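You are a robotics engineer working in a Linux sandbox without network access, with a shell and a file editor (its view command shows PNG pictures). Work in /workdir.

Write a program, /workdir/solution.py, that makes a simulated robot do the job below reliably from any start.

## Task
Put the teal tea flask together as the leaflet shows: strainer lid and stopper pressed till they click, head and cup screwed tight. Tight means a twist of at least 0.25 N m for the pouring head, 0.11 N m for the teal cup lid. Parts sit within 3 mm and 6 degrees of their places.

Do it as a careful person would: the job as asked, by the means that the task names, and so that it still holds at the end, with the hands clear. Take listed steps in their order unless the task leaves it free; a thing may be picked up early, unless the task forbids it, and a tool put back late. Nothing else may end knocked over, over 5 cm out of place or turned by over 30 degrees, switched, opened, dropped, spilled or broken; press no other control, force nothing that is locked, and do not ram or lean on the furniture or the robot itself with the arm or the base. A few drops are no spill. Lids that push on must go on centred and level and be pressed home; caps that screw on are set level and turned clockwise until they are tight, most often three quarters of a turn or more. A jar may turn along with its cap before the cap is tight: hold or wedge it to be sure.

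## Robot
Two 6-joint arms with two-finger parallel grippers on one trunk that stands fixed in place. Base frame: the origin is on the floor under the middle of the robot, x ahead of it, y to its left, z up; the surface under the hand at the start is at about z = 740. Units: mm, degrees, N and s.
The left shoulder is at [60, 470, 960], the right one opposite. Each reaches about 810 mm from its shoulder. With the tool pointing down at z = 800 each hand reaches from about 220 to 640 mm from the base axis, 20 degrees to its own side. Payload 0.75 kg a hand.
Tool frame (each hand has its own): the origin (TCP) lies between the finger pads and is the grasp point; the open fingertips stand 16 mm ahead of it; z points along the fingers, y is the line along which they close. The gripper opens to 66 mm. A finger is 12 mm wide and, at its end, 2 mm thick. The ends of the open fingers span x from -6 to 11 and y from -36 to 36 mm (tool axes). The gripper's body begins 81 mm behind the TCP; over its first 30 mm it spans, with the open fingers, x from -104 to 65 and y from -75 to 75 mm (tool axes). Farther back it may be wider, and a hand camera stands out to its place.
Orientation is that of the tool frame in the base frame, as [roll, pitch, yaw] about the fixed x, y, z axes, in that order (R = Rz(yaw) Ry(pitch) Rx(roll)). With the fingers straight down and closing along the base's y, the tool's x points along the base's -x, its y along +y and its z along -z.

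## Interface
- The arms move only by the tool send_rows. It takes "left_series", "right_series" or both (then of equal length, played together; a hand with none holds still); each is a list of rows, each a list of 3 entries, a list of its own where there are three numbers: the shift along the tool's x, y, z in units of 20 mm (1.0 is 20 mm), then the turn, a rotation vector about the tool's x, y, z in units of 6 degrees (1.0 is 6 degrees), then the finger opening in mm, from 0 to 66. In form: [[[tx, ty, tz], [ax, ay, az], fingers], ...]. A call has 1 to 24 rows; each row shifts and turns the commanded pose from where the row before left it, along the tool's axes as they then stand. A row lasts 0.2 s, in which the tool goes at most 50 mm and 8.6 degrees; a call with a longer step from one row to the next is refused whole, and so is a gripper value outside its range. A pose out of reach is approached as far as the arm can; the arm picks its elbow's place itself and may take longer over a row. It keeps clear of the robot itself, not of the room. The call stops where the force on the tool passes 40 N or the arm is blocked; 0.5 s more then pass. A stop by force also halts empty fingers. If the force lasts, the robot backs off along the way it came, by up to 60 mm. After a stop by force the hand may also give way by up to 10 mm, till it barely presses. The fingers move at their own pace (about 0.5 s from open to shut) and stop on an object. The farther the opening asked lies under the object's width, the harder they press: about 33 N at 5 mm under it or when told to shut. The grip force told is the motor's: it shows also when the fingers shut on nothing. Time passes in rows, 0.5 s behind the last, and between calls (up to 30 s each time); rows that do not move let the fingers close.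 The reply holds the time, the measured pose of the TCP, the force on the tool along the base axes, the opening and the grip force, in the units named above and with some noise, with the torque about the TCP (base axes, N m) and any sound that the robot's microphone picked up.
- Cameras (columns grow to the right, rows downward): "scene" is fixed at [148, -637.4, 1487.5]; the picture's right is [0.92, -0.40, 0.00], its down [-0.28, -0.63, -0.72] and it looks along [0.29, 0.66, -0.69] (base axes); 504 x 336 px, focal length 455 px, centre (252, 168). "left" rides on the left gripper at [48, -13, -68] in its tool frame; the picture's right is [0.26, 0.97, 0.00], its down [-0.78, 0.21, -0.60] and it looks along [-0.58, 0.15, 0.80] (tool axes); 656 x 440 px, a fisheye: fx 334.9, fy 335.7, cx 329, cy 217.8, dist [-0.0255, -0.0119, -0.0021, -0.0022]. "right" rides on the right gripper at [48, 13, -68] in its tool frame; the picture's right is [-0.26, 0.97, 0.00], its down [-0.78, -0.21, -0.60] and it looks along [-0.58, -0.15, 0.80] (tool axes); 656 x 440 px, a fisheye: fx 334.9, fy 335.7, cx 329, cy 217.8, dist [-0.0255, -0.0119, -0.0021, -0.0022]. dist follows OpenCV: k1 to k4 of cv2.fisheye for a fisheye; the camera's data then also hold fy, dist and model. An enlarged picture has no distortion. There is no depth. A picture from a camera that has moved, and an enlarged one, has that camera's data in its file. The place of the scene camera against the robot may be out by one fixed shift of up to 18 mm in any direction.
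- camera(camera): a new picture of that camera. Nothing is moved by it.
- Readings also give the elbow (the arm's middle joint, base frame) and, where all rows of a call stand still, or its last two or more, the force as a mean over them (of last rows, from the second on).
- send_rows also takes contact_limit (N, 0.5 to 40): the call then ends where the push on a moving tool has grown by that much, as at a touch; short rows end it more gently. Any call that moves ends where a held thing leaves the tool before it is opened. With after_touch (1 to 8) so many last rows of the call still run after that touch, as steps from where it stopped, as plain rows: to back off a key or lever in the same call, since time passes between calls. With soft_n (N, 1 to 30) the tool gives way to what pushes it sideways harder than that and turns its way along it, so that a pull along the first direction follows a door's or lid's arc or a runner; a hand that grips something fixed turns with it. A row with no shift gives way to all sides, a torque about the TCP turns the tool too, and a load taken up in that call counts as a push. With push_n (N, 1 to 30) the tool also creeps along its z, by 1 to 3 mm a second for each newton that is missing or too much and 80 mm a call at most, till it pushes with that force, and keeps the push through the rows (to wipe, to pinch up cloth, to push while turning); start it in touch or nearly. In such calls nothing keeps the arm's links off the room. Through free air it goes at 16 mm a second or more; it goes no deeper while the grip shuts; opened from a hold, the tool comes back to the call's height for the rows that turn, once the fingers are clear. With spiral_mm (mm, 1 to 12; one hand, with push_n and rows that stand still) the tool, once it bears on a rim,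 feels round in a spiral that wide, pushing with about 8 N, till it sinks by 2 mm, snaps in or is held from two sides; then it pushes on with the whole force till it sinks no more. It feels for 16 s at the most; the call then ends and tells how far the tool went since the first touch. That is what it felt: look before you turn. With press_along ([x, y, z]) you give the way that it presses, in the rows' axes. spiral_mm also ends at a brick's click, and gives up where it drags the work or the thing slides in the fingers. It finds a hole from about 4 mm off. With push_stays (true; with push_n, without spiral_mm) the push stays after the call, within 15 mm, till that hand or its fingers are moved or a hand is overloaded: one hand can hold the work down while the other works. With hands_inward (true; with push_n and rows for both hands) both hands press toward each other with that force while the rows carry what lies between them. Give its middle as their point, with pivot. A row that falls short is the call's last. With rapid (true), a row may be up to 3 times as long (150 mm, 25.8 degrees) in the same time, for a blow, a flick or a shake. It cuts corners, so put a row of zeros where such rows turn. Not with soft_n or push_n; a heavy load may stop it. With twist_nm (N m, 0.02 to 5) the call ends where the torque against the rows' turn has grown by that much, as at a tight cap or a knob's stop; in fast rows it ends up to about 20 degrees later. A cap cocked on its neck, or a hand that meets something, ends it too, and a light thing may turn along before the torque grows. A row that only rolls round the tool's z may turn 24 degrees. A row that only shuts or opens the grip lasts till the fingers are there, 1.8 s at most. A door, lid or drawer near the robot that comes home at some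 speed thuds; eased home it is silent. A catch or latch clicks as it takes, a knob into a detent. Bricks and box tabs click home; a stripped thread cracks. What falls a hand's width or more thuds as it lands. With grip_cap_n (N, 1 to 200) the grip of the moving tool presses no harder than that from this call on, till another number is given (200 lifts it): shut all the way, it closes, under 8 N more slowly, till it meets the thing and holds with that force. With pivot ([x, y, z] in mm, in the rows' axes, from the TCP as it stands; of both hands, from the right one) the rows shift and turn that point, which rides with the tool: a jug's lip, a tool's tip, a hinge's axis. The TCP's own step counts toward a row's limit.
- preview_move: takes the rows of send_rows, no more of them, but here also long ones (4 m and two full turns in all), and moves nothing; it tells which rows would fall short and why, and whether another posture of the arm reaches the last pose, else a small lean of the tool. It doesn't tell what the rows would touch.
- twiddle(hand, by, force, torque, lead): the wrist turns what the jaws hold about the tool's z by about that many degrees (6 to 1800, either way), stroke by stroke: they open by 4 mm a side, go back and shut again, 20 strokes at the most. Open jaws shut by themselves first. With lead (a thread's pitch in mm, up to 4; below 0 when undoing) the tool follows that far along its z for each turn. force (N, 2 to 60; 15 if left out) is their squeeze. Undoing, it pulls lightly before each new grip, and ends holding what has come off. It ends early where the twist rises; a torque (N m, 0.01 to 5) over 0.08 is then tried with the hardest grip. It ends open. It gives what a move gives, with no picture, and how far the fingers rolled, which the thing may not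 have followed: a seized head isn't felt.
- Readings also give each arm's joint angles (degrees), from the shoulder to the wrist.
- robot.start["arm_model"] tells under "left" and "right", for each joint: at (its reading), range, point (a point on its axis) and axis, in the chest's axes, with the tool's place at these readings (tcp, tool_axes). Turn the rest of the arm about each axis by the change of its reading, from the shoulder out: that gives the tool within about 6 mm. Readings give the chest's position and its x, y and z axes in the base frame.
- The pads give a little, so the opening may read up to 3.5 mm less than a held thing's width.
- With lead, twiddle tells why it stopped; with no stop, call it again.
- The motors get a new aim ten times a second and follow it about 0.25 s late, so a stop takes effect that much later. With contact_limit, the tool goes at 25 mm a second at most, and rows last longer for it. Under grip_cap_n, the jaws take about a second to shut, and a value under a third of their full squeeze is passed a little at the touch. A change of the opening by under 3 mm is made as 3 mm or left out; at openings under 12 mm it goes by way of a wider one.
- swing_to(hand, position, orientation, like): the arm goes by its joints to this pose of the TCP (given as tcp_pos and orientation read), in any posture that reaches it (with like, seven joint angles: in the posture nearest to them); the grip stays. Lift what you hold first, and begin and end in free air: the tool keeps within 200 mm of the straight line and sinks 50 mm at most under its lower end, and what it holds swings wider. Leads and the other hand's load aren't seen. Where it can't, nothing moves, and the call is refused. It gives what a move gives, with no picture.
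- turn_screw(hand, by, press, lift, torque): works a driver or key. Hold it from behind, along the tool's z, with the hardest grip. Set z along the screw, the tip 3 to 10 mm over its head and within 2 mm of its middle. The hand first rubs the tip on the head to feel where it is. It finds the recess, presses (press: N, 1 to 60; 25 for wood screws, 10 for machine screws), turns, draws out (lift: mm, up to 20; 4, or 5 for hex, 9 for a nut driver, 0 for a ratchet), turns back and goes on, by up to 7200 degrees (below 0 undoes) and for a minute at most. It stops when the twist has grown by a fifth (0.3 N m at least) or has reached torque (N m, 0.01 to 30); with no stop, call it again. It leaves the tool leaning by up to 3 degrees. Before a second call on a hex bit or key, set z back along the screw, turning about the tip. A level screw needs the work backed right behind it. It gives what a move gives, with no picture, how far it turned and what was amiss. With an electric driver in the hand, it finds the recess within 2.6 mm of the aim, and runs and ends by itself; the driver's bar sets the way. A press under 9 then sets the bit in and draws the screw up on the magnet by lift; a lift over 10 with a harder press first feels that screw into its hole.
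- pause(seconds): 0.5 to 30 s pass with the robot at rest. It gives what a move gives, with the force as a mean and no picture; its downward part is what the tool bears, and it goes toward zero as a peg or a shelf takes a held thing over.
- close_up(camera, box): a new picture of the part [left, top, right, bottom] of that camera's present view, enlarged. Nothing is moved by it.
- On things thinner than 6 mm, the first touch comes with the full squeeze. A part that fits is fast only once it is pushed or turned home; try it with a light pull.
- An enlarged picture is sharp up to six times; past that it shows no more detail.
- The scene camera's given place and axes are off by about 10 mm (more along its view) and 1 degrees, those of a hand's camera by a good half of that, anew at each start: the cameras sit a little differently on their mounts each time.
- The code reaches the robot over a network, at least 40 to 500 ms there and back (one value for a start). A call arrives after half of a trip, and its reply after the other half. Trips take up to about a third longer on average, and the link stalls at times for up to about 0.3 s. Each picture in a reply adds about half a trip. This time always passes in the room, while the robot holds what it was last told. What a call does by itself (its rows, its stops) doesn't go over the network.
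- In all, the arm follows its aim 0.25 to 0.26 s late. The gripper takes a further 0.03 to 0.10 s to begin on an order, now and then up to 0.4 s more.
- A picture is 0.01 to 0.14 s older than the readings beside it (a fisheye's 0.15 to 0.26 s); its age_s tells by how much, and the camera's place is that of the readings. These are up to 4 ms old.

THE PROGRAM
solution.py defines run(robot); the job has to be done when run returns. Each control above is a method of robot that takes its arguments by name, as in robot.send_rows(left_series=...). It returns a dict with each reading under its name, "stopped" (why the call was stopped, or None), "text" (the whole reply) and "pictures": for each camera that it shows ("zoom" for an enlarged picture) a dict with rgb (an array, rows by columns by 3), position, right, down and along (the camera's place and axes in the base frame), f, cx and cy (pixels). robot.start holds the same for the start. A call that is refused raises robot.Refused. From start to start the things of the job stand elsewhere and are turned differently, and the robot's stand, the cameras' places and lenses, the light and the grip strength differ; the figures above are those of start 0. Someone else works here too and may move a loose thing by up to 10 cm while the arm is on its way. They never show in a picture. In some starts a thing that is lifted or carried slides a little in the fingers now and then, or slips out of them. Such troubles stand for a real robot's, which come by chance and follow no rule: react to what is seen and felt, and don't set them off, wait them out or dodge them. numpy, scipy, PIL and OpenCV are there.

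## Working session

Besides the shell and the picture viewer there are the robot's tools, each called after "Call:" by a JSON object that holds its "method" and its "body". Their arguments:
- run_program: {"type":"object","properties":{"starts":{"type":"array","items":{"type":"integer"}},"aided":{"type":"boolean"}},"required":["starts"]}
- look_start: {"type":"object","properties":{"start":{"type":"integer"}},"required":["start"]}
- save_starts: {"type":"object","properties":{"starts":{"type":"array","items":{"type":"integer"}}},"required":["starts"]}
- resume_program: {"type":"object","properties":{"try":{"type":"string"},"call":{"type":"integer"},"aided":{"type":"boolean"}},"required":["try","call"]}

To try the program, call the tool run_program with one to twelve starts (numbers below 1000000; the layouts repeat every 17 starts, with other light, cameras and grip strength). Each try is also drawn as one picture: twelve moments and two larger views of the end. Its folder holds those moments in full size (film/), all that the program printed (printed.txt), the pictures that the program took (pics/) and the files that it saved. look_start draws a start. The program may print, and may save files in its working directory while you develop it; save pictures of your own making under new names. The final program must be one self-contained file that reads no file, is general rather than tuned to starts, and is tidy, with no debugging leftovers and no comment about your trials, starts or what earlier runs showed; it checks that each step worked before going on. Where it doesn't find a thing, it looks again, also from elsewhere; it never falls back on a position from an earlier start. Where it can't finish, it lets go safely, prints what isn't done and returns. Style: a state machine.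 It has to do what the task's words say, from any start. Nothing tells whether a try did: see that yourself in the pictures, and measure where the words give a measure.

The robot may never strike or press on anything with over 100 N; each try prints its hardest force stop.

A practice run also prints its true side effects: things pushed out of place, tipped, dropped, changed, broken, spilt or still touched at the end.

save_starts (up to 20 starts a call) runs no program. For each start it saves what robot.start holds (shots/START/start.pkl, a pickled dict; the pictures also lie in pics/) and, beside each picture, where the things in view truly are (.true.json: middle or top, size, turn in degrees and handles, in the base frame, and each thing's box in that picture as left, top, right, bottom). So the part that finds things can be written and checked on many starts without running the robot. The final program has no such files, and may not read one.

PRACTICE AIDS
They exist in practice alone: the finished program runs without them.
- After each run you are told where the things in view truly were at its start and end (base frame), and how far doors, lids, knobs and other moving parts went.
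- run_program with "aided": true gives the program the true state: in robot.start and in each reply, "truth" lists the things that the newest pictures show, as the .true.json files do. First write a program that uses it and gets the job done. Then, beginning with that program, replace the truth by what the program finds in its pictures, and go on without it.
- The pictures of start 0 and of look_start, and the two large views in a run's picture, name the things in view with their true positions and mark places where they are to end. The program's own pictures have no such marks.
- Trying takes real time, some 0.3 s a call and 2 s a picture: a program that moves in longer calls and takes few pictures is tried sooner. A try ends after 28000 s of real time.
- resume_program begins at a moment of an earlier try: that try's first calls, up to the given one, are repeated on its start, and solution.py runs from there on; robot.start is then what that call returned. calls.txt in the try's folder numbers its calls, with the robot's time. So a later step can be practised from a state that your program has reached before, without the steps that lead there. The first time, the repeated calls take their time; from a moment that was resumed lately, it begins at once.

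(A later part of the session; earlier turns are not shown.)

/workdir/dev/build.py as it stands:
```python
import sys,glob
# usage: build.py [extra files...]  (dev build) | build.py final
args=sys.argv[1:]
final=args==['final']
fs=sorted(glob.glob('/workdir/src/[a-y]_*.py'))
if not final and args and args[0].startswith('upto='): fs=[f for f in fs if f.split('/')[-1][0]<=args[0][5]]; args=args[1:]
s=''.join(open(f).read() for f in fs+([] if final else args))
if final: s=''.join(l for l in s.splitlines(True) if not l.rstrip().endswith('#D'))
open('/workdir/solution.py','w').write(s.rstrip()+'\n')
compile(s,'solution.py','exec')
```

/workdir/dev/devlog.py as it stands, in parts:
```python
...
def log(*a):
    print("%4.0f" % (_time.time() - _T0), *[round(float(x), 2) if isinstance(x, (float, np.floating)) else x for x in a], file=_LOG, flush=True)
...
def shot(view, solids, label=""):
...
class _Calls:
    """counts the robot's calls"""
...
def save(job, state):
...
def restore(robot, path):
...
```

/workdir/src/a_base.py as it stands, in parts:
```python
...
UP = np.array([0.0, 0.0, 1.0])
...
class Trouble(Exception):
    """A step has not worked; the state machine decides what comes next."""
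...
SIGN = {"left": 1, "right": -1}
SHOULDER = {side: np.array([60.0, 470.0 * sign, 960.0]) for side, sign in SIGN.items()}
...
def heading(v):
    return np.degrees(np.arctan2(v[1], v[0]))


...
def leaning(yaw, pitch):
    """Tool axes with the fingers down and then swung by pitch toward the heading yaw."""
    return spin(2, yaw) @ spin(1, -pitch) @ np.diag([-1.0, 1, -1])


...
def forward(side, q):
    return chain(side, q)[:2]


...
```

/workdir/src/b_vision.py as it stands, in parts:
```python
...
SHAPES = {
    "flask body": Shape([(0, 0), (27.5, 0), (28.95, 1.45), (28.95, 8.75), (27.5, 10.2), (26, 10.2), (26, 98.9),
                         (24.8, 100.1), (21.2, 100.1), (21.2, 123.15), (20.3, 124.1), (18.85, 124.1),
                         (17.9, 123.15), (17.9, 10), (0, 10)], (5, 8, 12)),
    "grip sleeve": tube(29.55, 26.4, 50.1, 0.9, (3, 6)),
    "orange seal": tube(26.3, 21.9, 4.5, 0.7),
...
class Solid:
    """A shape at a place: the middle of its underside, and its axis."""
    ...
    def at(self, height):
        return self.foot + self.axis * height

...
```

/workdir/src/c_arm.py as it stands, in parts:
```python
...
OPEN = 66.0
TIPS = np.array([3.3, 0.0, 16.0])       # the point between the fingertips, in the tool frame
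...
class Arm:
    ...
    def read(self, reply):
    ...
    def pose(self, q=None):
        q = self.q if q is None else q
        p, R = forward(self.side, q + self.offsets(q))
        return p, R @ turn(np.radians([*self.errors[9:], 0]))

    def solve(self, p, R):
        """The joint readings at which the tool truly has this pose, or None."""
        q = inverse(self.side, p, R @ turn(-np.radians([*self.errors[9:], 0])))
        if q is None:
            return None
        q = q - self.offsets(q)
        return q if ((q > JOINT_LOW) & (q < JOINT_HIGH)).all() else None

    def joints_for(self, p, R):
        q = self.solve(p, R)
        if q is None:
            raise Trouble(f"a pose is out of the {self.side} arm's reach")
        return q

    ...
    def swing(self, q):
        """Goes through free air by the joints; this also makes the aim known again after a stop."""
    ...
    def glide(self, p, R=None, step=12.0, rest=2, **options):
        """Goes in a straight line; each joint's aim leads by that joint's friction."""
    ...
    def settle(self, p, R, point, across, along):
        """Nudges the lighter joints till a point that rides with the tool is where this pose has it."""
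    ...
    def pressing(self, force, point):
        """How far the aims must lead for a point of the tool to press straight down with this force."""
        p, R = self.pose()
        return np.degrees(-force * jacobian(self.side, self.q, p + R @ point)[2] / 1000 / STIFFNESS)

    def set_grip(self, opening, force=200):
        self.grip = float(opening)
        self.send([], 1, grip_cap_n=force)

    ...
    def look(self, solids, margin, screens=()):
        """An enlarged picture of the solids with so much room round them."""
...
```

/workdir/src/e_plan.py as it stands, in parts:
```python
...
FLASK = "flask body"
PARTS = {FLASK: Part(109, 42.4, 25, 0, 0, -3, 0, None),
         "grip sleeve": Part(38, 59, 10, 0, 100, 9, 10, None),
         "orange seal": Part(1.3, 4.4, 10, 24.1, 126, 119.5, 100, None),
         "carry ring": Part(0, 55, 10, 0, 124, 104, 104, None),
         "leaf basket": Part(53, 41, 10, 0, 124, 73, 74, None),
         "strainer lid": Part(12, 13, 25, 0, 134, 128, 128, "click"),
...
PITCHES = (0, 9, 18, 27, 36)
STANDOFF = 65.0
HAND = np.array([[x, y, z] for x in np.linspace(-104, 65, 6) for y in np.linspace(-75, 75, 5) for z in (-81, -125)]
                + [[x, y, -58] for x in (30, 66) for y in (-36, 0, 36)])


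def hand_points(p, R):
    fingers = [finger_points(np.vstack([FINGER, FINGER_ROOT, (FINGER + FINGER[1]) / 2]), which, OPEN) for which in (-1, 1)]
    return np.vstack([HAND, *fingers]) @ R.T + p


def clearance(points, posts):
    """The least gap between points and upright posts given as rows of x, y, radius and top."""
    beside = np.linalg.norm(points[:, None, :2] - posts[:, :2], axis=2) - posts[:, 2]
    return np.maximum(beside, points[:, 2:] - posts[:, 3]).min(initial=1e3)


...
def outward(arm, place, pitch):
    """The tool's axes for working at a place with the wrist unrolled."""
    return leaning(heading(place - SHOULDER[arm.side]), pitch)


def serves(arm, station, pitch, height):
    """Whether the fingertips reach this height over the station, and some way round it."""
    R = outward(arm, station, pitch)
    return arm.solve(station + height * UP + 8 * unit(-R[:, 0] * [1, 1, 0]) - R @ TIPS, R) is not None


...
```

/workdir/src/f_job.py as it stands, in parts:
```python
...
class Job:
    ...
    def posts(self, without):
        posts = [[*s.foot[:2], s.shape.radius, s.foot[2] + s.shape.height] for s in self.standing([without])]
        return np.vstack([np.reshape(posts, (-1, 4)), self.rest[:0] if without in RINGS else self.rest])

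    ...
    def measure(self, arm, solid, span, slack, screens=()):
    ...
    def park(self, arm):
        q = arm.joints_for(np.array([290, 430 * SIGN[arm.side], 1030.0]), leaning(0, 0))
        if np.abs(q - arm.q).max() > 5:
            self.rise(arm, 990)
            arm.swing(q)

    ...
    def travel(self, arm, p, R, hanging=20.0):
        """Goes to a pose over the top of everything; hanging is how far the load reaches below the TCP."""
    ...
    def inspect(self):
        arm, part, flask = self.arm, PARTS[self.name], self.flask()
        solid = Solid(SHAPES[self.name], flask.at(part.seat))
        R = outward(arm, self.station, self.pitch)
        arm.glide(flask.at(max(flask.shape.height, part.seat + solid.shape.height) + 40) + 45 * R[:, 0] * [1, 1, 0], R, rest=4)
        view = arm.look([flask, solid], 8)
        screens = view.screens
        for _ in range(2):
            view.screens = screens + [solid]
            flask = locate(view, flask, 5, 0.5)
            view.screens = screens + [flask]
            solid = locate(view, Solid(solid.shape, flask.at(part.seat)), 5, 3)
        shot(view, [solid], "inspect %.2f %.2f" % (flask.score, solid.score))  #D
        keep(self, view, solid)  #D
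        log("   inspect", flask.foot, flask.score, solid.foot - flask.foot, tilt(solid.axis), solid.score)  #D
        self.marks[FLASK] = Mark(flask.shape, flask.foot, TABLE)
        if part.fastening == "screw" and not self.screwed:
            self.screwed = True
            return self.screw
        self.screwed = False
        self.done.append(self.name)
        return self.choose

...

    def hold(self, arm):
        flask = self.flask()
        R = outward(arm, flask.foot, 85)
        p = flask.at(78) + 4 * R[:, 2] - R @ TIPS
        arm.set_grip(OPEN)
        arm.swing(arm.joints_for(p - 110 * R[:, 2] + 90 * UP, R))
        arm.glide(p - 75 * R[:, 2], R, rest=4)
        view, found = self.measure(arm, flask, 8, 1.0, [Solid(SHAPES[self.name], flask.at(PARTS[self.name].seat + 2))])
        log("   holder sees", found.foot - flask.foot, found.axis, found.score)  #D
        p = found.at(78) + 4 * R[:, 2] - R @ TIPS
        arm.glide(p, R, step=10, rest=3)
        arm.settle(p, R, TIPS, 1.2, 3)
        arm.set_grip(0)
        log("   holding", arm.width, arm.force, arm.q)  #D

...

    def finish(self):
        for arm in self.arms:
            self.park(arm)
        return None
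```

```bash
cd /workdir && cat runs/018_start0/log.txt; grep -v "settle\|\[pic" runs/018_start3/log.txt | cut -c1-220
```

```text
   0 -- call 0 prepare
  15 -- call 10 survey
  84 survey {'strainer lid': (4, array([515., 109., 740.])), 'pouring head': (5, array([ 439., -163.,  740.])), 'red stopper': (3, array([ 488., -252.,  740.])), 'cup lid': (4, array([414., -61., 740.])), 'carry ring': (4, array([348., 222., 752.])), 'flask body': (2, array([335.,  54., 740.])), 'grip sleeve': (4, array([464., 202., 740.])), 'leaf basket': (1, array([547., -18., 740.]))}
 132 survey {'strainer lid': (9, array([514., 110., 740.])), 'pouring head': (10, array([ 439., -162.,  740.])), 'red stopper': (7, array([ 487., -251.,  740.])), 'cup lid': (8, array([413., -60., 740.])), 'flask body': (6, array([335.,  55., 740.])), 'carry ring': (6, array([348., 222., 752.])), 'leaf basket': (5, array([547., -17., 740.])), 'grip sleeve': (7, array([463., 201., 740.]))}
 132 Traceback (most recent call last):
  File "solution.py", line 1267, in run
    state=state()
  File "solution.py", line 992, in survey
    raise Trouble("not every part is in sight")
<run_path>.Trouble: not every part is in sight

   0 -- call 0 prepare
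  14 -- call 10 survey
  85 survey {'strainer lid': (4, array([424., 143., 740.])), 'pouring head': (4, array([469.,  33., 740.])), 'cup lid': (4, array([ 402., -174.,  740.])), 'grip sleeve': (5, array([305., 145., 740.])), 'flask body': (4, 
  85 station [270.  20. 740.] [array([-1.28,  0.03, -0.13,  2.49, -0.6 ,  2.41, -0.09, -0.03,  0.1 ,  0.05,  0.33]), array([-1.65, -0.36, -0.06,  4.22,  1.28,  1.73,  0.13,  0.01,  0.23, -0.15,  0.24])]
  85 -- call 36 choose
  85 == flask body
  85 -- call 36 take
  85    grip flask body right room 62 yaw 40 pitch 9
  90    note flask body score 0.95 [0.22 0.2  0.19 0.31 0.24] [500.96 -97.61 742.03] 0.29
 100    gripped 41.6 23.4 [ 21.51  -0.03 123.97] [-0.16 -0.   -0.99]
 104 -- call 47 set_down
 109    held 0.97 [ 20.34  -0.59 122.44] [-0.16  0.   -0.99] 41.6
 116 -- call 54 choose
 116 == grip sleeve
 116 -- call 54 take
 116    grip grip sleeve left room 23 yaw -30 pitch 0
 123    note grip sleeve score 0.90 [ 0.03 -0.24 -0.07 -0.27 -0.38] [306.14 144.82 740.23] 0.43
 130    gripped 58.3 9.3 [ 2.56  0.04 53.47] [ 0.   -0.01 -1.  ]
 133 -- call 68 aim
 140    held 0.94 [ 0.82  0.23 53.4 ] [ 0.01 -0.   -1.  ] 58.1
 141    note flask body score 0.92 [-0.02 -0.05 -0.37 -0.53 -0.63] [268.54  18.77 739.1 ] 0.43
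 147    held 0.89 [ 0.85  0.2  53.42] [ 0.01 -0.   -1.  ] 58.1
 152 -- call 80 insert
 154    lowered 93.0 [ 0.44 -0.47  1.38] 0.28 [ 3.03 -7.01  2.75] 58.1 []
 157    lowered 72.0 [ 1.2  -0.55  1.32] 0.3 [-0.04 -0.63 -0.35] 58.1 []
 160    lowered 51.0 [ 0.85 -0.63  1.73] 0.22 [0.32 1.3  0.08] 58.1 []
 162    lowered 30.0 [ 0.71 -0.43  0.78] 0.08 [-0.11  0.46 -0.04] 58.1 []
 165    lowered 9.0 [ 1.   -0.47  2.33] 0.08 [-0.35 -1.12  0.29] 58.1 []
 168 -- call 87 inspect
 170    inspect [268.45  18.23 739.62] 0.91 [-0.07 -0.19  9.58] 0.53 0.88
 170 -- call 89 choose
 170 == orange seal
 171 -- call 89 take
 171    grip orange seal left room 27 yaw -50 pitch 0
 177    note orange seal score 0.87 [ 0.03 -0.18  0.23 -0.03  0.  ] [505.17 257.37 752.56] 0.09
 185    gripped 4.3 10.7 [ 3.7  24.15 17.66] [-0. -0. -1.]
 187 -- call 102 aim
 194    held 0.90 [ 3.11 23.93 16.48] [ 0.   -0.01 -1.  ] 4.3
 196    note flask body score 0.95 [-0.01 -0.05 -0.37 -0.28 -0.31] [268.31  17.67 739.44] 0.21
 201    held 0.92 [ 3.13 23.91 16.5 ] [-0.   -0.01 -1.  ] 4.3
 211 -- call 116 insert
 214    lowered 119.5 [ 0.51 -0.52  2.38] 3.94 [-1.3   3.38  5.24] 4.3 []
 220 -- call 121 inspect
 223    inspect [268.8   17.96 739.15] 0.86 [-0.37 -0.55 99.81] 0.32 0.91
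 223 -- call 123 choose
 223 == carry ring
 223 -- call 123 take
 223    grip carry ring left room 34 yaw -50 pitch 0
 231    note carry ring score 0.84 [ 0.11  0.01  0.25 -0.03  0.02] [479.89 338.01 752.3 ] 0.12
 239    gripped 54.3 8.4 [ 3.04 -0.37 15.9 ] [-0.  0. -1.]
 241 -- call 138 aim
 248    held 0.90 [ 2.1   0.08 15.42] [-0.  0. -1.] 54.3
 250    note flask body score 0.86 [-0.05 -0.1  -0.76 -0.51 -0.37] [268.55  17.3  738.97] 0.32
 256    held 0.89 [ 2.08  0.08 15.41] [-0.  0. -1.] 54.3
 263 -- call 151 insert
 266    lowered 117.0 [ 1.14 -0.66  3.63] 0.52 [ 1.45 -2.16  3.52] 54.3 []
 270    lowered 104.0 [ 1.01 -0.46  2.4 ] 0.49 [-0.13  0.64 -1.26] 54.3 []
 273 -- call 155 inspect
 277    inspect [268.85  17.86 739.87] 0.85 [ -0.1   -0.68 103.98] 0.32 0.83
 277 -- call 157 choose
 277 == leaf basket
 277 -- call 157 take
 277    grip leaf basket right room 24 yaw 50 pitch 0
 285    note leaf basket score 0.89 [ 0.31 -0.47  0.5   0.39  0.04] [377.84 -94.84 740.96] 0.34
 293    gripped 40.2 8.9 [ 4.41  0.13 69.69] [-0.01 -0.   -1.  ]
 295 -- call 170 aim
 305    held 0.95 [ 3.29 -0.6  67.73] [-0.    0.01 -1.  ] 40.2
 307    note flask body score 0.95 [ 0.03 -0.05  0.47  0.39  0.16] [268.56  18.9  740.86] 0.23
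 313    held 0.95 [ 3.21 -0.46 67.83] [-0.    0.01 -1.  ] 40.0
 324 -- call 184 insert
 327    lowered 117.0 [-0.08 -0.88  0.4 ] 0.14 [ 5.1  12.47  4.95] 40.0 []
 332    lowered 95.0 [0.26 0.8  2.02] 0.1 [-0.4  -1.06 -0.17] 40.0 []
 337    lowered 73.0 [0.18 1.06 2.98] 0.14 [0.08 0.06 0.21] 40.0 []
 339 -- call 189 inspect
 342    inspect [268.52  19.72 741.18] 0.86 [ 0.69  0.89 74.02] 0.13 0.95
 342 -- call 191 choose
 342 == strainer lid
 342 -- call 191 take
 343    grip strainer lid left room 45 yaw -40 pitch 0
 353    note strainer lid score 0.84 [ 0.05 -0.07  0.41  0.03 -0.07] [425.05 143.89 740.5 ] 0.09
 364    gripped 11.6 24.8 [ 2.69 -0.78 27.2 ] [-0. -0. -1.]
 368 -- call 205 aim
 375    held 0.84 [ 1.82  0.05 26.81] [-0.  0. -1.] 11.6
 377    note flask body score 0.80 [-0.04 -0.09 -0.69 -0.2   0.4 ] [268.94  17.36 739.09] 0.21
 386    held 0.89 [ 1.84  0.06 26.76] [-0.  0. -1.] 11.6
 397 -- call 219 insert
 401    lowered 128.0 [ 0.22 -0.6   1.98] 0.11 [ 0.59 -0.31  0.45] 11.6 []
 402 -- call 221 press
 406    press 6 [  0.28  -0.84 129.59] 0.21 [ 0.54 -1.2  13.68] 11.6 []
 409    press 12 [  0.38  -0.64 129.49] 0.18 [ 0.42 -0.97 15.75] 11.6 []
 412    press 18 [  0.13   0.21 128.49] 0.13 [ 2.29 -4.79 18.94] 11.6 []
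 416    press 24 [  0.67   0.46 126.93] 0.32 [ 3.64 -6.79 28.78] 11.6 ['heard: snap']
 416 t: 393.8
left_tcp_pos: [269.2, 19.2, 892.2]
left_orientation: [-178.1, -0.3, 119.0]
left_contact_force: [1.9, -3.5, 26.9]
left_mean force: [3.64, -6.79, 28.78]
left_torque: [-0.04, -0.14, -0.01]
left_gripper_width: 11.6
left_grasp_force: 24.6
left_joint angles: [64.3, 32.4, 0.0, 74.9, 2.0, 72.9, 2.7]
left_elbow: [151.0, 280.0, 1181.0]
right_tcp_pos: [192.9, -134.2, 944.8]
right_orientation: [-172.7, 48.8, -102.1]
right_contact_force: [-0.1, -1.6, 1.4]
right_mean force: [-0.31, -0.45, 1.73]
right_torque: [-0.08, 0.0, 0.01]
right_gripper_width: 57.0
right_grasp_force: 0.0
right_joint angles: [68.5, -15.4, 0.0, 144.6, -6.6, 1.7, 0.3]
right_elbow: [52.1, -491.0, 1264.9]
left joints allow a turn about the tool's z of: [170.0, -170.0]
chest position: [-0.3, -0.2, 960.0]
chest axes: [[1.0, 0.0, 0.0002], [0.0, 1.0, 0.0001], [-0.0002, -0.0001, 1.0]]
heard: snap ['stopped', 'text', 't', 'left_tcp_pos', 'left_orientation', 'left_contact_force', 'left_mean force', 'left_torque', 'left_gripper_width', 'left_grasp_force', 'left_joint angles', 'left_elbow', 'right_tcp_pos
 425 -- call 230 inspect
 429    inspect [269.32  18.12 739.77] 0.73 [ -1.     0.03 127.76] 0.29 0.87
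 429 -- call 232 choose
 429 == pouring head
 429 -- call 232 take
 429    grip pouring head left room 37 yaw -50 pitch 9
 437    note pouring head score 0.85 [-0.02  0.04  0.19 -0.05 -0.33] [470.84  34.76 740.28] 0.24
 442    gripped 48.6 18.0 [ 8.4  -1.01 50.45] [-0.16 -0.   -0.99]
 445 -- call 245 aim
 453    held 0.93 [10.17  0.23 50.56] [-0.16 -0.01 -0.99] 48.6
 455    note flask body score 0.84 [ 0.    0.01  0.09 -0.93  0.05] [268.82  18.13 740.13] 0.43
 462    held 0.91 [10.19  0.23 50.55] [-0.16 -0.01 -0.99] 48.6
 479 -- call 263 insert
 481    lowered 127.0 [ 0.01 -0.46  1.52] 0.11 [ 3.09 -6.93  3.11] 48.6 []
 486    lowered 113.0 [ 1.68 -1.13  3.06] 0.53 [ 0.99 -1.41  6.9 ] 48.6 []
 493 -- call 269 inspect
 497    inspect [267.32  18.72 739.33] 0.72 [ -0.03  -0.01 116.3 ] 0.36 0.9
 497 -- call 271 screw
 510    holder sees [-1.44  3.54 -0.47] [0.01 0.   1.  ] 0.73
 534    holding 56.2 [0.51 0.   1.67] [ 69.23  31.72 126.08  -3.31 -60.33  -1.9 ]
 550    cap [ -1.93   0.5  116.07] [-0.02 -0.    1.  ] 0.83
 605 t: 529.0
left_tcp_pos: [265.1, 21.4, 905.8]
left_orientation: [-178.2, -0.3, 115.4]
left_contact_force: [1.3, -0.8, 0.0]
left_mean force: [0.39, -0.41, 0.48]
left_torque: [0.07, 0.05, -0.04]
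left_gripper_width: 65.6
left_grasp_force: 0.1
left_joint angles: [64.7, 31.0, 0.0, 74.7, 1.8, 74.7, -0.5]
left_elbow: [148.2, 284.0, 1186.0]
right_tcp_pos: [235.4, 19.5, 879.6]
right_orientation: [-157.2, 81.9, -84.7]
right_contact_force: [-0.5, 0.6, 2.2]
right_mean force: [0.35, -0.52, 2.99]
right_torque: [0.04, 0.06, 0.01]
right_gripper_width: 55.9
right_grasp_force: 32.6
right_joint angles: [69.1, 31.8, 0.0, 126.0, -3.7, -60.3, -1.8]
right_elbow: [134.8, -275.0, 1184.0]
chest position: [-0.1, -0.1, 960.0]
chest axes: [[1.0, 0.0, 0.0], [0.0, 1.0, 0.0], [0.0, 0.0, 1.0]]
fingers rolled: 0.0
strokes: 2
stopped: the twist at the wrist rose to the torque asked for [ 0.96 -0.14 -1.12]
 633 -- call 307 inspect
 637    inspect [266.92  18.26 739.66] 0.68 [ -0.37   0.06 116.23] 0.35 0.93
 637 -- call 309 choose
 637 == red stopper
 637 -- call 309 take
 637    grip red stopper left room 22 yaw -30 pitch 0
 646    note red stopper score 0.95 [-0.06 -0.31 -0.03 -0.   -0.14] [382.44 -10.68 739.98] 0.2
 659    gripped 28.6 22.6 [ 1.6  -0.51 24.76] [ 0.01 -0.   -1.  ]
 661 -- call 324 aim
 669    held 0.95 [ 1.42  0.04 24.66] [ 0.01  0.   -1.  ] 28.6
 671    note flask body score 0.79 [ 0.29  0.64  4.94 -0.3  -0.58] [266.92  18.54 745.94] 0.28
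 679    held 0.94 [ 1.62 -0.   24.54] [-0.  0. -1.] 28.6
 700 -- call 342 insert
 707    lowered 152.0 [ 0.5  -1.17  1.54] 0.19 [ 1.14 -0.4   5.31] 28.6 []
 709 -- call 344 press
 715    press 6 [  0.58  -0.74 153.24] 0.16 [ 0.82  0.61 11.38] 28.6 []
 720    press 12 [  0.5   -0.48 153.04] 0.2 [ 3.42 -4.97 20.56] 28.6 []
 724    press 18 [  0.76   0.49 151.91] 0.16 [ 2.21 -2.96 21.94] 28.6 ['heard: snap']
 724 t: 614.9
left_tcp_pos: [267.0, 19.2, 921.8]
left_orientation: [-178.1, -0.6, 118.9]
left_contact_force: [0.4, -2.7, 23.5]
left_mean force: [2.21, -2.96, 21.94]
left_torque: [0.03, -0.11, -0.03]
left_gripper_width: 28.6
left_grasp_force: 21.5
left_joint angles: [64.6, 30.9, 0.0, 71.8, 2.0, 77.9, 3.0]
left_elbow: [147.9, 284.9, 1187.2]
right_tcp_pos: [193.2, -134.1, 945.3]
right_orientation: [-172.8, 48.7, -102.3]
right_contact_force: [-0.2, -0.6, 2.3]
right_mean force: [-0.4, -0.24, 2.08]
right_torque: [-0.11, 0.0, 0.01]
right_gripper_width: 65.9
right_grasp_force: 0.0
right_joint angles: [68.6, -15.4, 0.0, 144.5, -9.8, 1.9, 3.7]
right_elbow: [52.1, -490.8, 1265.3]
left joints allow a turn about the tool's z of: [170.0, -170.0]
chest position: [-0.3, -0.1, 960.0]
chest axes: [[1.0, 0.0, 0.0002], [0.0, 1.0, 0.0], [-0.0002, 0.0, 1.0]]
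heard: snap ['stopped', 'text', 't', 'left_tcp_pos', 'left_orientation', 'left_contact_force', 'left_mean force', 'left_torque', 'left_gripper_width', 'left_grasp_force', 'left_joint angles', 'left_elbow', 'right_tcp_pos
 736 -- call 352 inspect
 740    inspect [266.98  18.95 745.42] 0.75 [ -0.48  -0.62 152.6 ] 0.52 0.96
 740 -- call 354 choose
 740 == cup lid
 740 -- call 354 take
 741    grip cup lid right room 114 yaw 40 pitch 0
 752    note cup lid score 0.96 [ 0.18  0.36 -0.14 -0.17  0.23] [ 404.27 -172.42  739.83] 0.23
 760    gripped 57.0 13.2 [ 4.3   0.76 52.87] [-0.01 -0.   -1.  ]
 763 -- call 367 aim
 771    held 0.94 [ 4.02  0.02 52.24] [-0.01 -0.   -1.  ] 57.0
 774    note flask body score 0.88 [ 0.27 -0.55  4.75  0.25  0.14] [266.77  18.91 746.49] 0.13
 783    held 0.97 [ 4.12  0.06 52.2 ] [-0.01 -0.   -1.  ] 57.0
 796 -- call 382 insert
 800    lowered 151.4 [0.56 1.13 2.1 ] 0.35 [1.41 3.01 2.41] 57.0 []
 805    lowered 130.0 [0.41 0.97 1.6 ] 0.41 [-1.04 -5.12  4.79] 57.0 []
 812 -- call 388 inspect
 816    inspect [266.79  19.77 740.42] 0.84 [  0.67  -0.19 137.28] 0.15 0.97
 816 -- call 390 screw
 833    holder sees [-0.9   1.43  5.53] [ 0.01 -0.    1.  ] 0.6
 853    holding 56.7 [ 0.79 -0.17  2.02] [ 68.9   30.56 126.39  -3.8  -59.52  -1.7 ]
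 870    cap [ -0.2   -2.29 136.53] [-0.01 -0.    1.  ] 0.93
 923 t: 743.2
left_tcp_pos: [265.8, 18.9, 928.7]
left_orientation: [-178.2, -0.5, 113.6]
left_contact_force: [0.8, -1.2, 0.4]
left_mean force: [0.28, -1.13, 0.52]
left_torque: [0.0, 0.03, -0.02]
left_gripper_width: 65.9
left_grasp_force: 0.0
left_joint angles: [64.8, 30.5, 0.0, 71.0, 1.8, 79.0, -2.1]
left_elbow: [146.9, 286.0, 1188.0]
right_tcp_pos: [236.2, 18.8, 885.7]
right_orientation: [-156.9, 81.9, -84.5]
right_contact_force: [0.8, 0.0, 3.1]
right_mean force: [0.97, -0.21, 2.6]
right_torque: [0.05, -0.02, -0.01]
right_gripper_width: 56.4
right_grasp_force: 32.4
right_joint angles: [68.9, 30.6, 0.0, 126.3, -3.7, -59.4, -1.8]
right_elbow: [133.0, -280.0, 1188.0]
chest position: [-0.1, -0.1, 960.0]
chest axes: [[1.0, 0.0, 0.0], [0.0, 1.0, 0.0], [0.0, 0.0, 1.0]]
fingers rolled: 0.0
strokes: 2
stopped: the twist at the wrist rose to the torque asked for [-0.21 -0.28 -0.13]
 948 -- call 426 inspect
 952    inspect [267.01  18.28 745.73] 0.68 [ -0.23  -0.65 130.86] 0.45 0.95
 952 -- call 428 choose
 952 == None
 952 -- call 428 finish
```

```bash
cd /workdir && sed -n '/call 271 screw/,/^ 605/p' runs/018_start3/log.txt | cut -c1-200; sed -n 268,308p runs/018_start3/calls.txt | tr '\n' ';'; grep "\[pic" runs/018_start3/log.txt | awk '{$1="";print}' | tr '\n' ';'
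```

```text
 497 -- call 271 screw
 510       [pic 50] 0.73
 510    holder sees [-1.44  3.54 -0.47] [0.01 0.   1.  ] 0.73
 513       settle [  8.41  20.48 -63.93  -0.37   0.47  -0.17]
 515       settle [  1.85   5.24 -65.67   0.34   0.08  -0.19]
 516       settle [  0.94   3.28 -60.91   1.53  -0.43  -0.19]
 517       settle [  0.6    1.69 -57.76   2.4   -0.79  -0.23]
 518       settle [  1.18   0.9  -55.98   2.93  -1.09  -0.21]
 520       settle [ -0.64   1.18 -55.86   2.92  -1.22   0.15]
 521       settle [  0.85   0.01 -56.25   2.88  -1.06  -0.11]
 523       settle [  1.16   0.18 -55.61   3.02  -1.11  -0.14]
 525       settle [ -0.24   1.07 -54.87   3.06  -1.28   0.36]
 534    holding 56.2 [0.51 0.   1.67] [ 69.23  31.72 126.08  -3.31 -60.33  -1.9 ]
 550       [pic 51] 0.83
 550    cap [ -1.93   0.5  116.07] [-0.02 -0.    1.  ] 0.83
 560       settle [-0.98 -0.95 -2.28  0.    0.03 -0.08]
 566       settle [ 0.24 -0.61 -1.47 -0.06 -0.02 -0.04]
 605 t: 529.0
268 463.1 s send_rows;269 463.3 s close_up;270 466.0 s send_rows;271 466.2 s close_up;272 469.4 s send_rows;273 471.4 s swing_to;274 473.1 s send_rows;275 475.5 s swing_to;276 476.6 s send_rows;277 480.6 s swing_to;278 482.4 s send_rows;279 482.6 s close_up;280 487.5 s send_rows;281 489.6 s send_rows;282 491.6 s send_rows;283 493.5 s send_rows;284 495.5 s send_rows;285 497.5 s send_rows;286 499.4 s send_rows;287 501.4 s send_rows;288 503.4 s send_rows;289 505.3 s send_rows;290 507.4 s send_rows;291 508.4 s send_rows;292 510.4 s swing_to;293 511.6 s send_rows;294 511.8 s close_up;295 514.9 s send_rows;296 516.8 s send_rows;297 529.0 s twiddle;298 529.2 s close_up;299 530.4 s send_rows;300 532.5 s send_rows;301 534.6 s swing_to;302 535.7 s send_rows;303 539.3 s send_rows;304 541.2 s send_rows;305 544.4 s swing_to;306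 546.5 s swing_to;307 547.8 s send_rows;308 550.5 s send_rows; [pic 1] 0.95; [pic 2] 0.97; [pic 3] 0.97; [pic 4] 0.90; [pic 5] 0.88; [pic 6] 0.94; [pic 7] 0.92; [pic 8] 0.89; [pic 9] inspect 0.91 0.88; [pic 10] 0.87; [pic 11] 0.93; [pic 12] 0.90; [pic 13] 0.95; [pic 14] 0.92; [pic 15] orange seal hover; [pic 16] orange seal lowered; [pic 17] orange seal released; [pic 18] inspect 0.86 0.91; [pic 19] 0.84; [pic 20] 0.86; [pic 21] 0.90; [pic 22] 0.86; [pic 23] 0.89; [pic 24] inspect 0.85 0.83; [pic 25] 0.89; [pic 26] 0.88; [pic 27] 0.95; [pic 28] 0.95; [pic 29] 0.95; [pic 30] inspect 0.86 0.95; [pic 31] 0.84; [pic 32] 0.83; [pic 33] 0.84; [pic 34] 0.80; [pic 35] 0.89; [pic 36] strainer lid hover; [pic 37] strainer lid lowered; [pic 38] strainer lid pressed; [pic 39] strainer lid released; [pic 40] inspect 0.73 0.87; [pic 41] 0.85; [pic 42] 0.91; [pic 43] 0.93; [pic 44] 0.84; [pic 45] 0.91; [pic 46] pouring head hover; [pic 47] pouring head lowered; [pic 48] pouring head released; [pic 49] inspect 0.72 0.90; [pic 50] 0.73; [pic 51] 0.83; [pic 52] twiddled; [pic 53] inspect 0.68 0.93; [pic 54] 0.95; [pic 55] 0.99; [pic 56] 0.95; [pic 57] 0.79; [pic 58] 0.94; [pic 59] red stopper hover; [pic 60] red stopper lowered; [pic 61] red stopper pressed; [pic 62] red stopper released; [pic 63] inspect 0.75 0.96; [pic 64] 0.96; [pic 65] 0.95; [pic 66] 0.94; [pic 67] 0.88; [pic 68] 0.97; [pic 69] cup lid hover; [pic 70] cup lid lowered; [pic 71] cup lid released; [pic 72] inspect 0.84 0.97; [pic 73] 0.60; [pic 74] 0.93; [pic 75] twiddled; [pic 76] inspect 0.68 0.95;
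```

View /workdir/runs/018_start3/film.png

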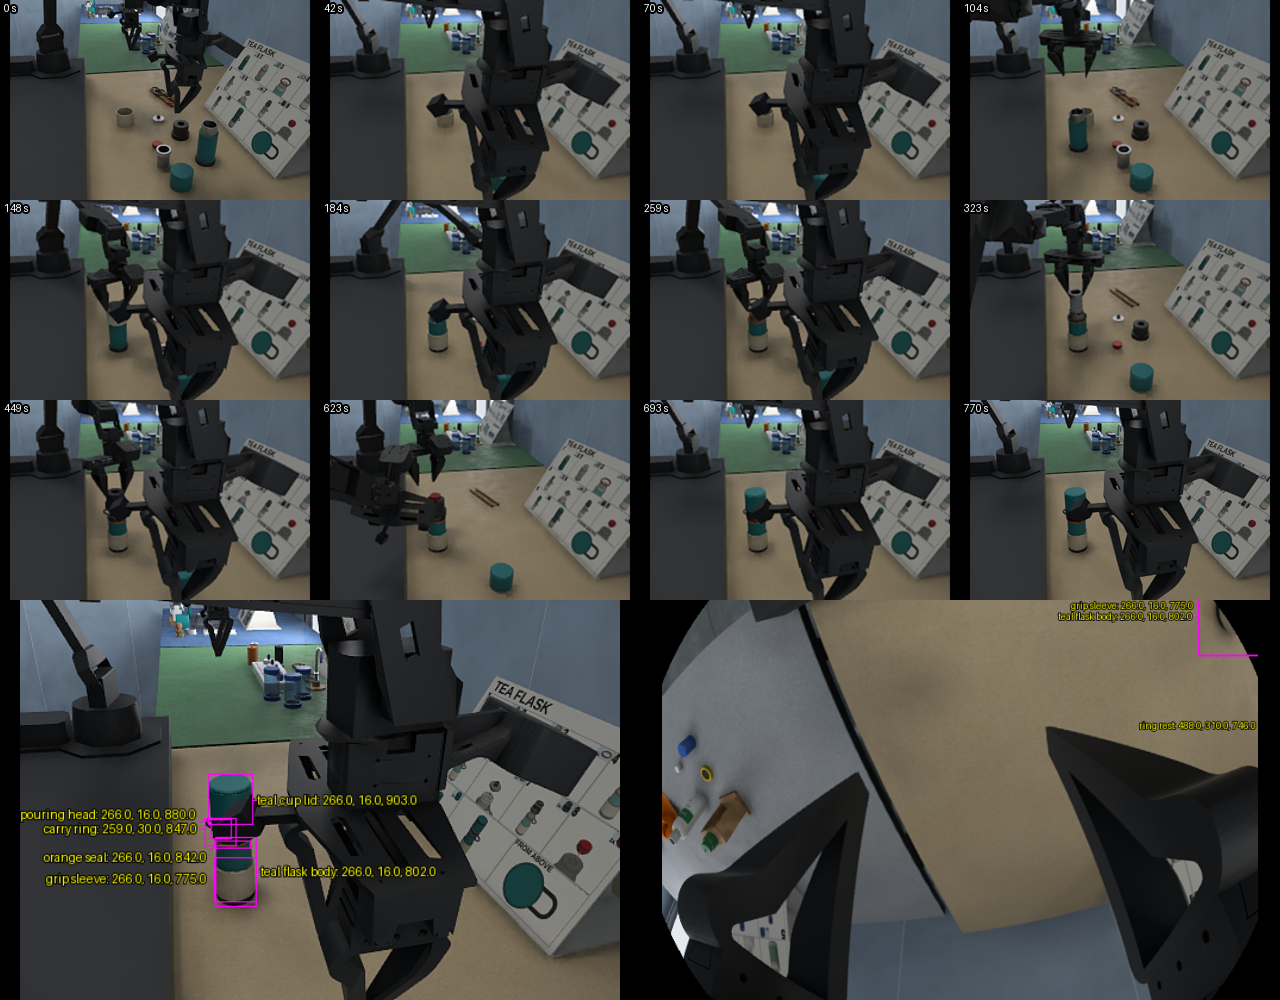

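```bash
cd /workdir
grep station runs/016_*/log.txt | cut -c1-100; grep -n "hold" runs/016_*/log.txt | cut -c1-200
cat > dev/expJ.py <<'E'


def run(robot):
    robot=_Calls(robot)
    job,state=restore(robot,'/workdir/runs/018_start3/st0271.pkl')
    for a in job.arms: job.park(a)
    def prev(arm,p,R):
        q=arm.solve(p,R)
        if q is None: return 'noIK'
        (p0,R0),(p1,R1)=forward(arm.side,arm.aim),forward(arm.side,q)
        r=robot.preview_move(**{arm.side+'_series':[[(R0.T@(p1-p0)/20).tolist(),(Rotation.from_matrix(R0.T@R1).as_rotvec(degrees=True)/6).tolist(),66]]})
        return r['text'].replace('\n',' | ')
    arm=job.arms[1]
    R=leaning(90,85); arm.swing(arm.joints_for(np.array([340,-120,960.]),R))
    for x,y in ((268,18),(300,18),(330,18),(360,18),(400,18),(268,-60),(330,-60)):
        foot=np.array([x,y,740.])
        for dyaw in (0,15,30,45):
            R=leaning(heading(foot-SHOULDER[arm.side])+dyaw,85); p=foot+78*UP+4*R[:,2]-R@TIPS
            log(x,y,dyaw,arm.solve(p,R),'wrist',p-200*R[:,2],prev(arm,p,R))
E
python3 dev/build.py dev/devlog.py dev/expJ.py
```

```text
runs/016_start3/log.txt:  70 station [270.  10. 740.] [array([-1.17, -0.09, -0.53,  2.59, -0.36,  2.
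runs/016_start3/log.txt:172: 533    holder sees [-3.63  2.6  -4.54] [ 0. -0.  1.] 0.61
runs/016_start3/log.txt:182: 547    holding 41.0 [ 0.2  -0.92  1.15] [ 68.9   31.95 127.8   -2.8  -62.32  -2.1 ]
runs/016_start3/log.txt:218:stopped: the jaws are shut, and hold nothing [ -9.12  10.24 -13.04]
```

Call:
{"method": "resume_program", "body": {"try": "018_start3", "call": 271}}

```text
start 3: the program ran to its end; ended at 486 s after 33 calls; force stops 0; side effects: none; picture: runs/019_start3/film.png
truly, at the start (base frame, mm): teal flask body middle [503.0, -98.0, 802.0], turned 137.0 degrees; grip sleeve middle [306.0, 143.0, 765.0], turned 79.0 degrees; orange seal middle [505.0, 257.0, 754.0], turned -72.0 degrees; carry ring middle [474.0, 352.0, 755.0], turned 108.0 degrees; leaf basket middle [378.0, -97.0, 770.0], turned 15.0 degrees; strainer lid middle [424.0, 143.0, 750.0], turned 48.0 degrees; pouring head middle [470.0, 34.0, 764.0], turned 165.0 degrees; red stopper middle [382.0, -12.0, 749.0], turned 107.0 degrees; teal cup lid middle [405.0, -174.0, 765.0], turned -23.0 degrees; ring rest middle [488.0, 310.0, 746.0], turned -72.0 degrees; leaflet middle [737.0, 8.0, 873.0], turned -86.0 degrees
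truly, at the end (base frame, mm): teal flask body middle [267.0, 17.0, 802.0], turned 164.0 degrees; grip sleeve middle [267.0, 17.0, 775.0], turned 41.0 degrees; orange seal middle [267.0, 17.0, 842.0], turned -94.0 degrees; carry ring middle [260.0, 31.0, 847.0], turned 119.0 degrees; leaf basket middle [267.0, 17.0, 844.0], turned 28.0 degrees; strainer lid middle [267.0, 17.0, 879.0], turned 22.0 degrees; pouring head middle [267.0, 17.0, 880.0], turned 150.0 degrees; red stopper middle [382.0, -12.0, 749.0], turned 107.0 degrees; teal cup lid middle [405.0, -174.0, 765.0], turned -23.0 degrees; ring rest middle [488.0, 310.0, 746.0], turned -72.0 degrees; leaflet middle [737.0, 8.0, 873.0], turned -86.0 degrees
```

```bash
cd /workdir && cut -c1-420 runs/019_start3/log.txt
```

```text
 373 268 18 0 [ 68.56  44.44 122.97  -4.02 -73.43  -1.66] wrist [ 185.3  -176.02  839.76] right hand would fall short: row 1 (row 1: the arm would meet the robot's body; short by 42.0 mm and 5.0 degrees; no clear posture reaches the last pose from here; it does with the tool turned by [-21.0, 8.0, 20.0] degrees about the base axes)
 373 268 18 15 [ 59.06  45.   120.45 -29.81 -72.83   4.72] wrist [ 238.34 -190.81  839.76] right hand would fall short: row 1 (row 1: the arm would meet the robot's body; short by 36.0 mm and 2.0 degrees; no clear posture reaches the last pose from here; it does with the tool turned by [-1.0, 1.0, 15.0] degrees about the base axes)
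 373 268 18 30 [ 51.67  46.87 113.24 -54.03 -72.77  13.67] wrist [ 293.39 -191.37  839.76] every row is in reach
 373 268 18 45 [ 47.16  50.39 102.07 -75.09 -75.91  24.59] wrist [ 346.72 -177.67  839.76] every row is in reach
 374 300 18 0 [ 65.45  45.08 120.08  -4.02 -71.17  -1.66] wrist [ 206.92 -171.26  839.76] right hand would fall short: row 1 (row 1: the arm would meet the robot's body; short by 32.0 mm and 5.0 degrees; no clear posture reaches the last pose from here; it does with the tool turned by [0.0, 1.0, 15.0] degrees about the base axes)
 374 300 18 15 [ 56.32  45.7  117.54 -29.76 -70.8    5.64] wrist [ 259.08 -188.9   839.76] every row is in reach
 374 300 18 30 [ 49.15  47.74 110.24 -54.   -71.24  15.24] wrist [ 314.02 -192.44  839.76] every row is in reach
 374 300 18 45 [ 44.72  51.5   98.84 -75.04 -74.92  26.55] wrist [ 368.01 -181.64  839.76] every row is in reach
 374 330 18 0 [ 62.68  45.83 117.    -4.02 -68.85  -1.67] wrist [ 227.9  -166.54  839.76] every row is in reach
 374 330 18 15 [ 53.91  46.51 114.44 -29.77 -68.7    6.59] wrist [ 279.14 -186.68  839.76] every row is in reach
 375 330 18 30 [ 46.96  48.73 107.02 -54.06 -69.64  16.89] wrist [ 333.85 -192.87  839.76] every row is in reach
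 375 330 18 45 [ 42.6   52.75  95.35 -75.09 -73.88  28.63] wrist [ 388.29 -184.69  839.76] every row is in reach
 375 360 18 0 [ 60.05  46.75 113.55  -4.02 -66.34  -1.67] wrist [ 249.55 -161.67  839.76] every row is in reach
 375 360 18 15 [ 51.64  47.5  110.96 -29.86 -66.41   7.64] wrist [ 299.81 -184.14  839.76] every row is in reach
 375 360 18 30 [ 44.91  49.91 103.41 -54.23 -67.88  18.73] wrist [ 354.18 -192.83  839.76] every row is in reach
 376 360 18 45 [ 40.63  54.23  91.38 -75.25 -72.72  30.98] wrist [ 408.94 -187.15  839.76] every row is in reach
 376 400 18 0 [ 56.77  48.28 108.38  -4.02 -62.7   -1.68] wrist [ 279.43 -155.05  839.76] every row is in reach
 376 400 18 15 [ 48.81  49.13 105.73 -30.13 -63.08   9.21] wrist [ 328.33 -180.35  839.76] every row is in reach
 376 400 18 30 [ 42.4   51.8   97.92 -54.71 -65.31  21.5 ] wrist [ 382.11 -192.15  839.76] every row is in reach
 376 400 18 45 [ 38.23  56.59  85.27 -75.71 -71.02  34.55] wrist [ 437.11 -189.62  839.76] every row is in reach
 377 268 -60 0 [ 64.76  42.77 137.28  -4.02 -86.04  -1.63] wrist [ 172.58 -248.09  839.76] right hand would fall short: row 1 (row 1: the arm would meet the robot's body; short by 33.0 mm and 6.0 degrees; no clear posture reaches the last pose from here; it does with the tool turned by [-20.0, 9.0, 21.0] degrees about the base axes)
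 377 268 -60 15 [ 52.71  42.85 134.8  -31.19 -83.92  -0.45] wrist [ 224.51 -266.37  839.76] right hand would fall short: row 1 (row 1: the arm would meet the robot's body; short by 30.0 mm and 2.0 degrees; no clear posture reaches the last pose from here; it does with the tool turned by [-22.0, 4.0, 21.0] degrees about the base axes)
 377 268 -60 30 [ 43.89  43.59 127.85 -55.81 -80.7    5.28] wrist [ 279.41 -270.6   839.76] every row is in reach
 377 268 -60 45 [ 39.06  45.75 117.54 -76.87 -80.84  14.6 ] wrist [ 333.53 -260.47  839.76] every row is in reach
 377 330 -60 0 [ 58.28  43.13 131.17  -4.02 -80.3   -1.64] wrist [ 214.   -236.14  839.76] every row is in reach
 378 330 -60 15 [ 47.51  43.45 128.69 -30.33 -78.95   1.94] wrist [ 263.55 -260.16  839.76] every row is in reach
 378 330 -60 30 [ 39.37  44.75 121.66 -54.68 -77.25   9.03] wrist [ 317.62 -270.54  839.76] every row is in reach
 378 330 -60 45 [ 34.66  47.53 111.03 -75.76 -78.75  18.95] wrist [ 372.53 -266.57  839.76] every row is in reach
```

```bash
cd /workdir
python3 - <<'E'
s=open('/workdir/src/e_plan.py').read()
s+='''

def choose_hold(arms, foot, posts):
    """The arm that best holds the flask from the side while the other one turns a cap, and its tool's axes."""
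    best = (-np.inf, None, None)
    for holder, turner in (arms, arms[::-1]):
        for swerve in range(-20, 61, 10) if serves(turner, foot, 0, 200) else ():
            R = leaning(heading(foot - SHOULDER[holder.side]) - swerve * SIGN[holder.side], 84)
            path = [foot + HOLD_HEIGHT * UP - R @ HOLD_POINT - back * R[:, 2] for back in (0, 40, 80)]
            if all(holder.solve(spot, R) is not None for spot in path):
                points = np.vstack([hand_points(spot, R) for spot in path])
                room = min(clearance(points, posts), points[:, 0].min() - STAND_EDGE)
                if room > 3:
                    best = max(best, (min(room, 20) - 0.1 * abs(swerve), holder, R), key=lambda b: b[0])
    return best[1:]
'''
s=s.replace("STANDOFF = 65.0\n","STANDOFF = 65.0\nSTAND_EDGE = 200.0      # a low hand has to stay this far ahead of the robot's middle\nHOLD_HEIGHT, HOLD_POINT = 80.0, TIPS - [0, 0, 6]\n")
open('/workdir/src/e_plan.py','w').write(s)
s=open('/workdir/src/f_job.py').read()
a=s.index('    def hold(self, arm):'); b=s.index('    def finish(self):')
s=s[:a]+'''    def hold(self):
        flask = self.flask()
        arm, R = choose_hold(self.arms, flask.foot, self.posts(FLASK))
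        if arm is None:
            raise Trouble("no hand has room to hold the flask")
        for either in self.arms:
            self.park(either)
        p = flask.at(HOLD_HEIGHT) - R @ HOLD_POINT
        arm.set_grip(OPEN)
        arm.swing(arm.joints_for(p - 100 * R[:, 2] + 110 * UP, R))
        arm.glide(p - 75 * R[:, 2], R, rest=4)
        view, found = self.measure(arm, flask, 8, 1.0, [Solid(SHAPES[self.name], flask.at(PARTS[self.name].letgo + 3))])
        log("   holder sees", arm.side, heading(R[:, 2]), found.foot - flask.foot, found.axis, found.score)  #D
        p = found.at(HOLD_HEIGHT) - R @ HOLD_POINT
        arm.glide(p, R, step=10, rest=3)
        arm.settle(p, R, TIPS, 1.2, 3)
        arm.set_grip(0)
        log("   holding", arm.width, arm.force, arm.q)  #D
        self.arm = self.arms[1 - self.arms.index(arm)]
        return self.turn_cap

    def turn_cap(self):
        flask, part, arm = self.flask(), PARTS[self.name], self.arm
        R = outward(arm, flask.foot, 0)
        cap = Solid(SHAPES[self.name], flask.at(part.letgo + 3))
        centre = np.array([0.7, 0, 16])
        arm.set_grip(OPEN)
        self.travel(arm, cap.at(part.tips) - R @ centre - 50 * R[:, 2], R)
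        view, found = self.measure(arm, cap, 8, 1.5)
        log("   cap", found.foot - flask.foot, found.axis, found.score)  #D
        p = found.at(part.tips) - R @ centre
        arm.glide(p, R, step=8, rest=3)
        arm.settle(p, R, centre, 0.6, 2)
        return self.twist

    def twist(self):
        flask, part, arm, name = self.flask(), PARTS[self.name], self.arm, self.name
        holder = self.arms[1 - self.arms.index(arm)]
        torque = .33 if name == 'pouring head' else .16
        for _ in range(3):
            before = arm.pose()[0]
            arm.read(self.robot.twiddle(hand=arm.side, by=720, force=20, torque=torque, lead=3))
            log(arm.reply["text"].splitlines()[-3:], arm.pose()[0] - before, arm.q, holder.width)  #D
            shot(holder.look([Solid(SHAPES[name], flask.at(part.seat - 5))], 25), [], "twiddled")  #D
            if arm.reply["stopped"]:
                break
        arm.aim = arm.q.copy()
        arm.set_grip(OPEN)
        self.park(arm)
        holder.set_grip(OPEN)
        p, R = holder.pose()
        holder.glide(p - 75 * R[:, 2], R, rest=4)
        holder.glide(p - 100 * R[:, 2] + 110 * UP, R, step=25)
        self.park(holder)
        self.pitch = 0
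        self.travel(arm, flask.at(220), outward(arm, flask.foot, 0))
        return self.inspect

'''+s[b:]
s=s.replace("            return self.screw\n","            return self.hold\n")
open('/workdir/src/f_job.py','w').write(s)
E
cat > dev/expJ.py <<'E'


def run(robot):
    import traceback
    robot=_Calls(robot); Job.screw=Job.hold
    job,state=restore(robot,'/workdir/runs/018_start3/st0271.pkl')
    try:
        while state:
            save(job,state)
            state=state()
    except Exception:
        log(traceback.format_exc()); print(traceback.format_exc()[-300:])
E
python3 dev/build.py dev/devlog.py dev/expJ.py
```

```text
(no output)
```

Call:
{"method": "resume_program", "body": {"try": "018_start3", "call": 271}}

```text
start 3: the program ran to its end; ended at 497 s after 15 calls; force stops 1, the hardest at 46 N; side effects: none; picture: runs/020_start3/film.png
truly, at the start (base frame, mm): teal flask body middle [503.0, -98.0, 802.0], turned 137.0 degrees; grip sleeve middle [306.0, 143.0, 765.0], turned 79.0 degrees; orange seal middle [505.0, 257.0, 754.0], turned -72.0 degrees; carry ring middle [474.0, 352.0, 755.0], turned 108.0 degrees; leaf basket middle [378.0, -97.0, 770.0], turned 15.0 degrees; strainer lid middle [424.0, 143.0, 750.0], turned 48.0 degrees; pouring head middle [470.0, 34.0, 764.0], turned 165.0 degrees; red stopper middle [382.0, -12.0, 749.0], turned 107.0 degrees; teal cup lid middle [405.0, -174.0, 765.0], turned -23.0 degrees; ring rest middle [488.0, 310.0, 746.0], turned -72.0 degrees; leaflet middle [737.0, 8.0, 873.0], turned -86.0 degrees
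truly, at the end (base frame, mm): teal flask body middle [271.0, 13.0, 802.0], turned 165.0 degrees; grip sleeve middle [271.0, 13.0, 775.0], turned 41.0 degrees; orange seal middle [270.0, 12.0, 842.0], turned -93.0 degrees; carry ring middle [263.0, 25.0, 847.0], turned 121.0 degrees; strainer lid middle [271.0, 13.0, 879.0], turned 23.0 degrees; pouring head middle [271.0, 13.0, 880.0], turned 150.0 degrees; red stopper middle [382.0, -12.0, 749.0], turned 107.0 degrees; teal cup lid middle [405.0, -174.0, 765.0], turned -23.0 degrees; ring rest middle [488.0, 310.0, 746.0], turned -72.0 degrees; leaflet middle [737.0, 8.0, 873.0], turned -86.0 degrees
 in check_stop
    raise Stopped(f"the {self.side} arm was stopped: {self.reply['stopped']}")
<run_path>.Stopped: the left arm was stopped: stopped in row 3 (left hand): the force on the tool passed its limit at 46 N (the readings are from after the stop); the commanded pose is now the measured one
```

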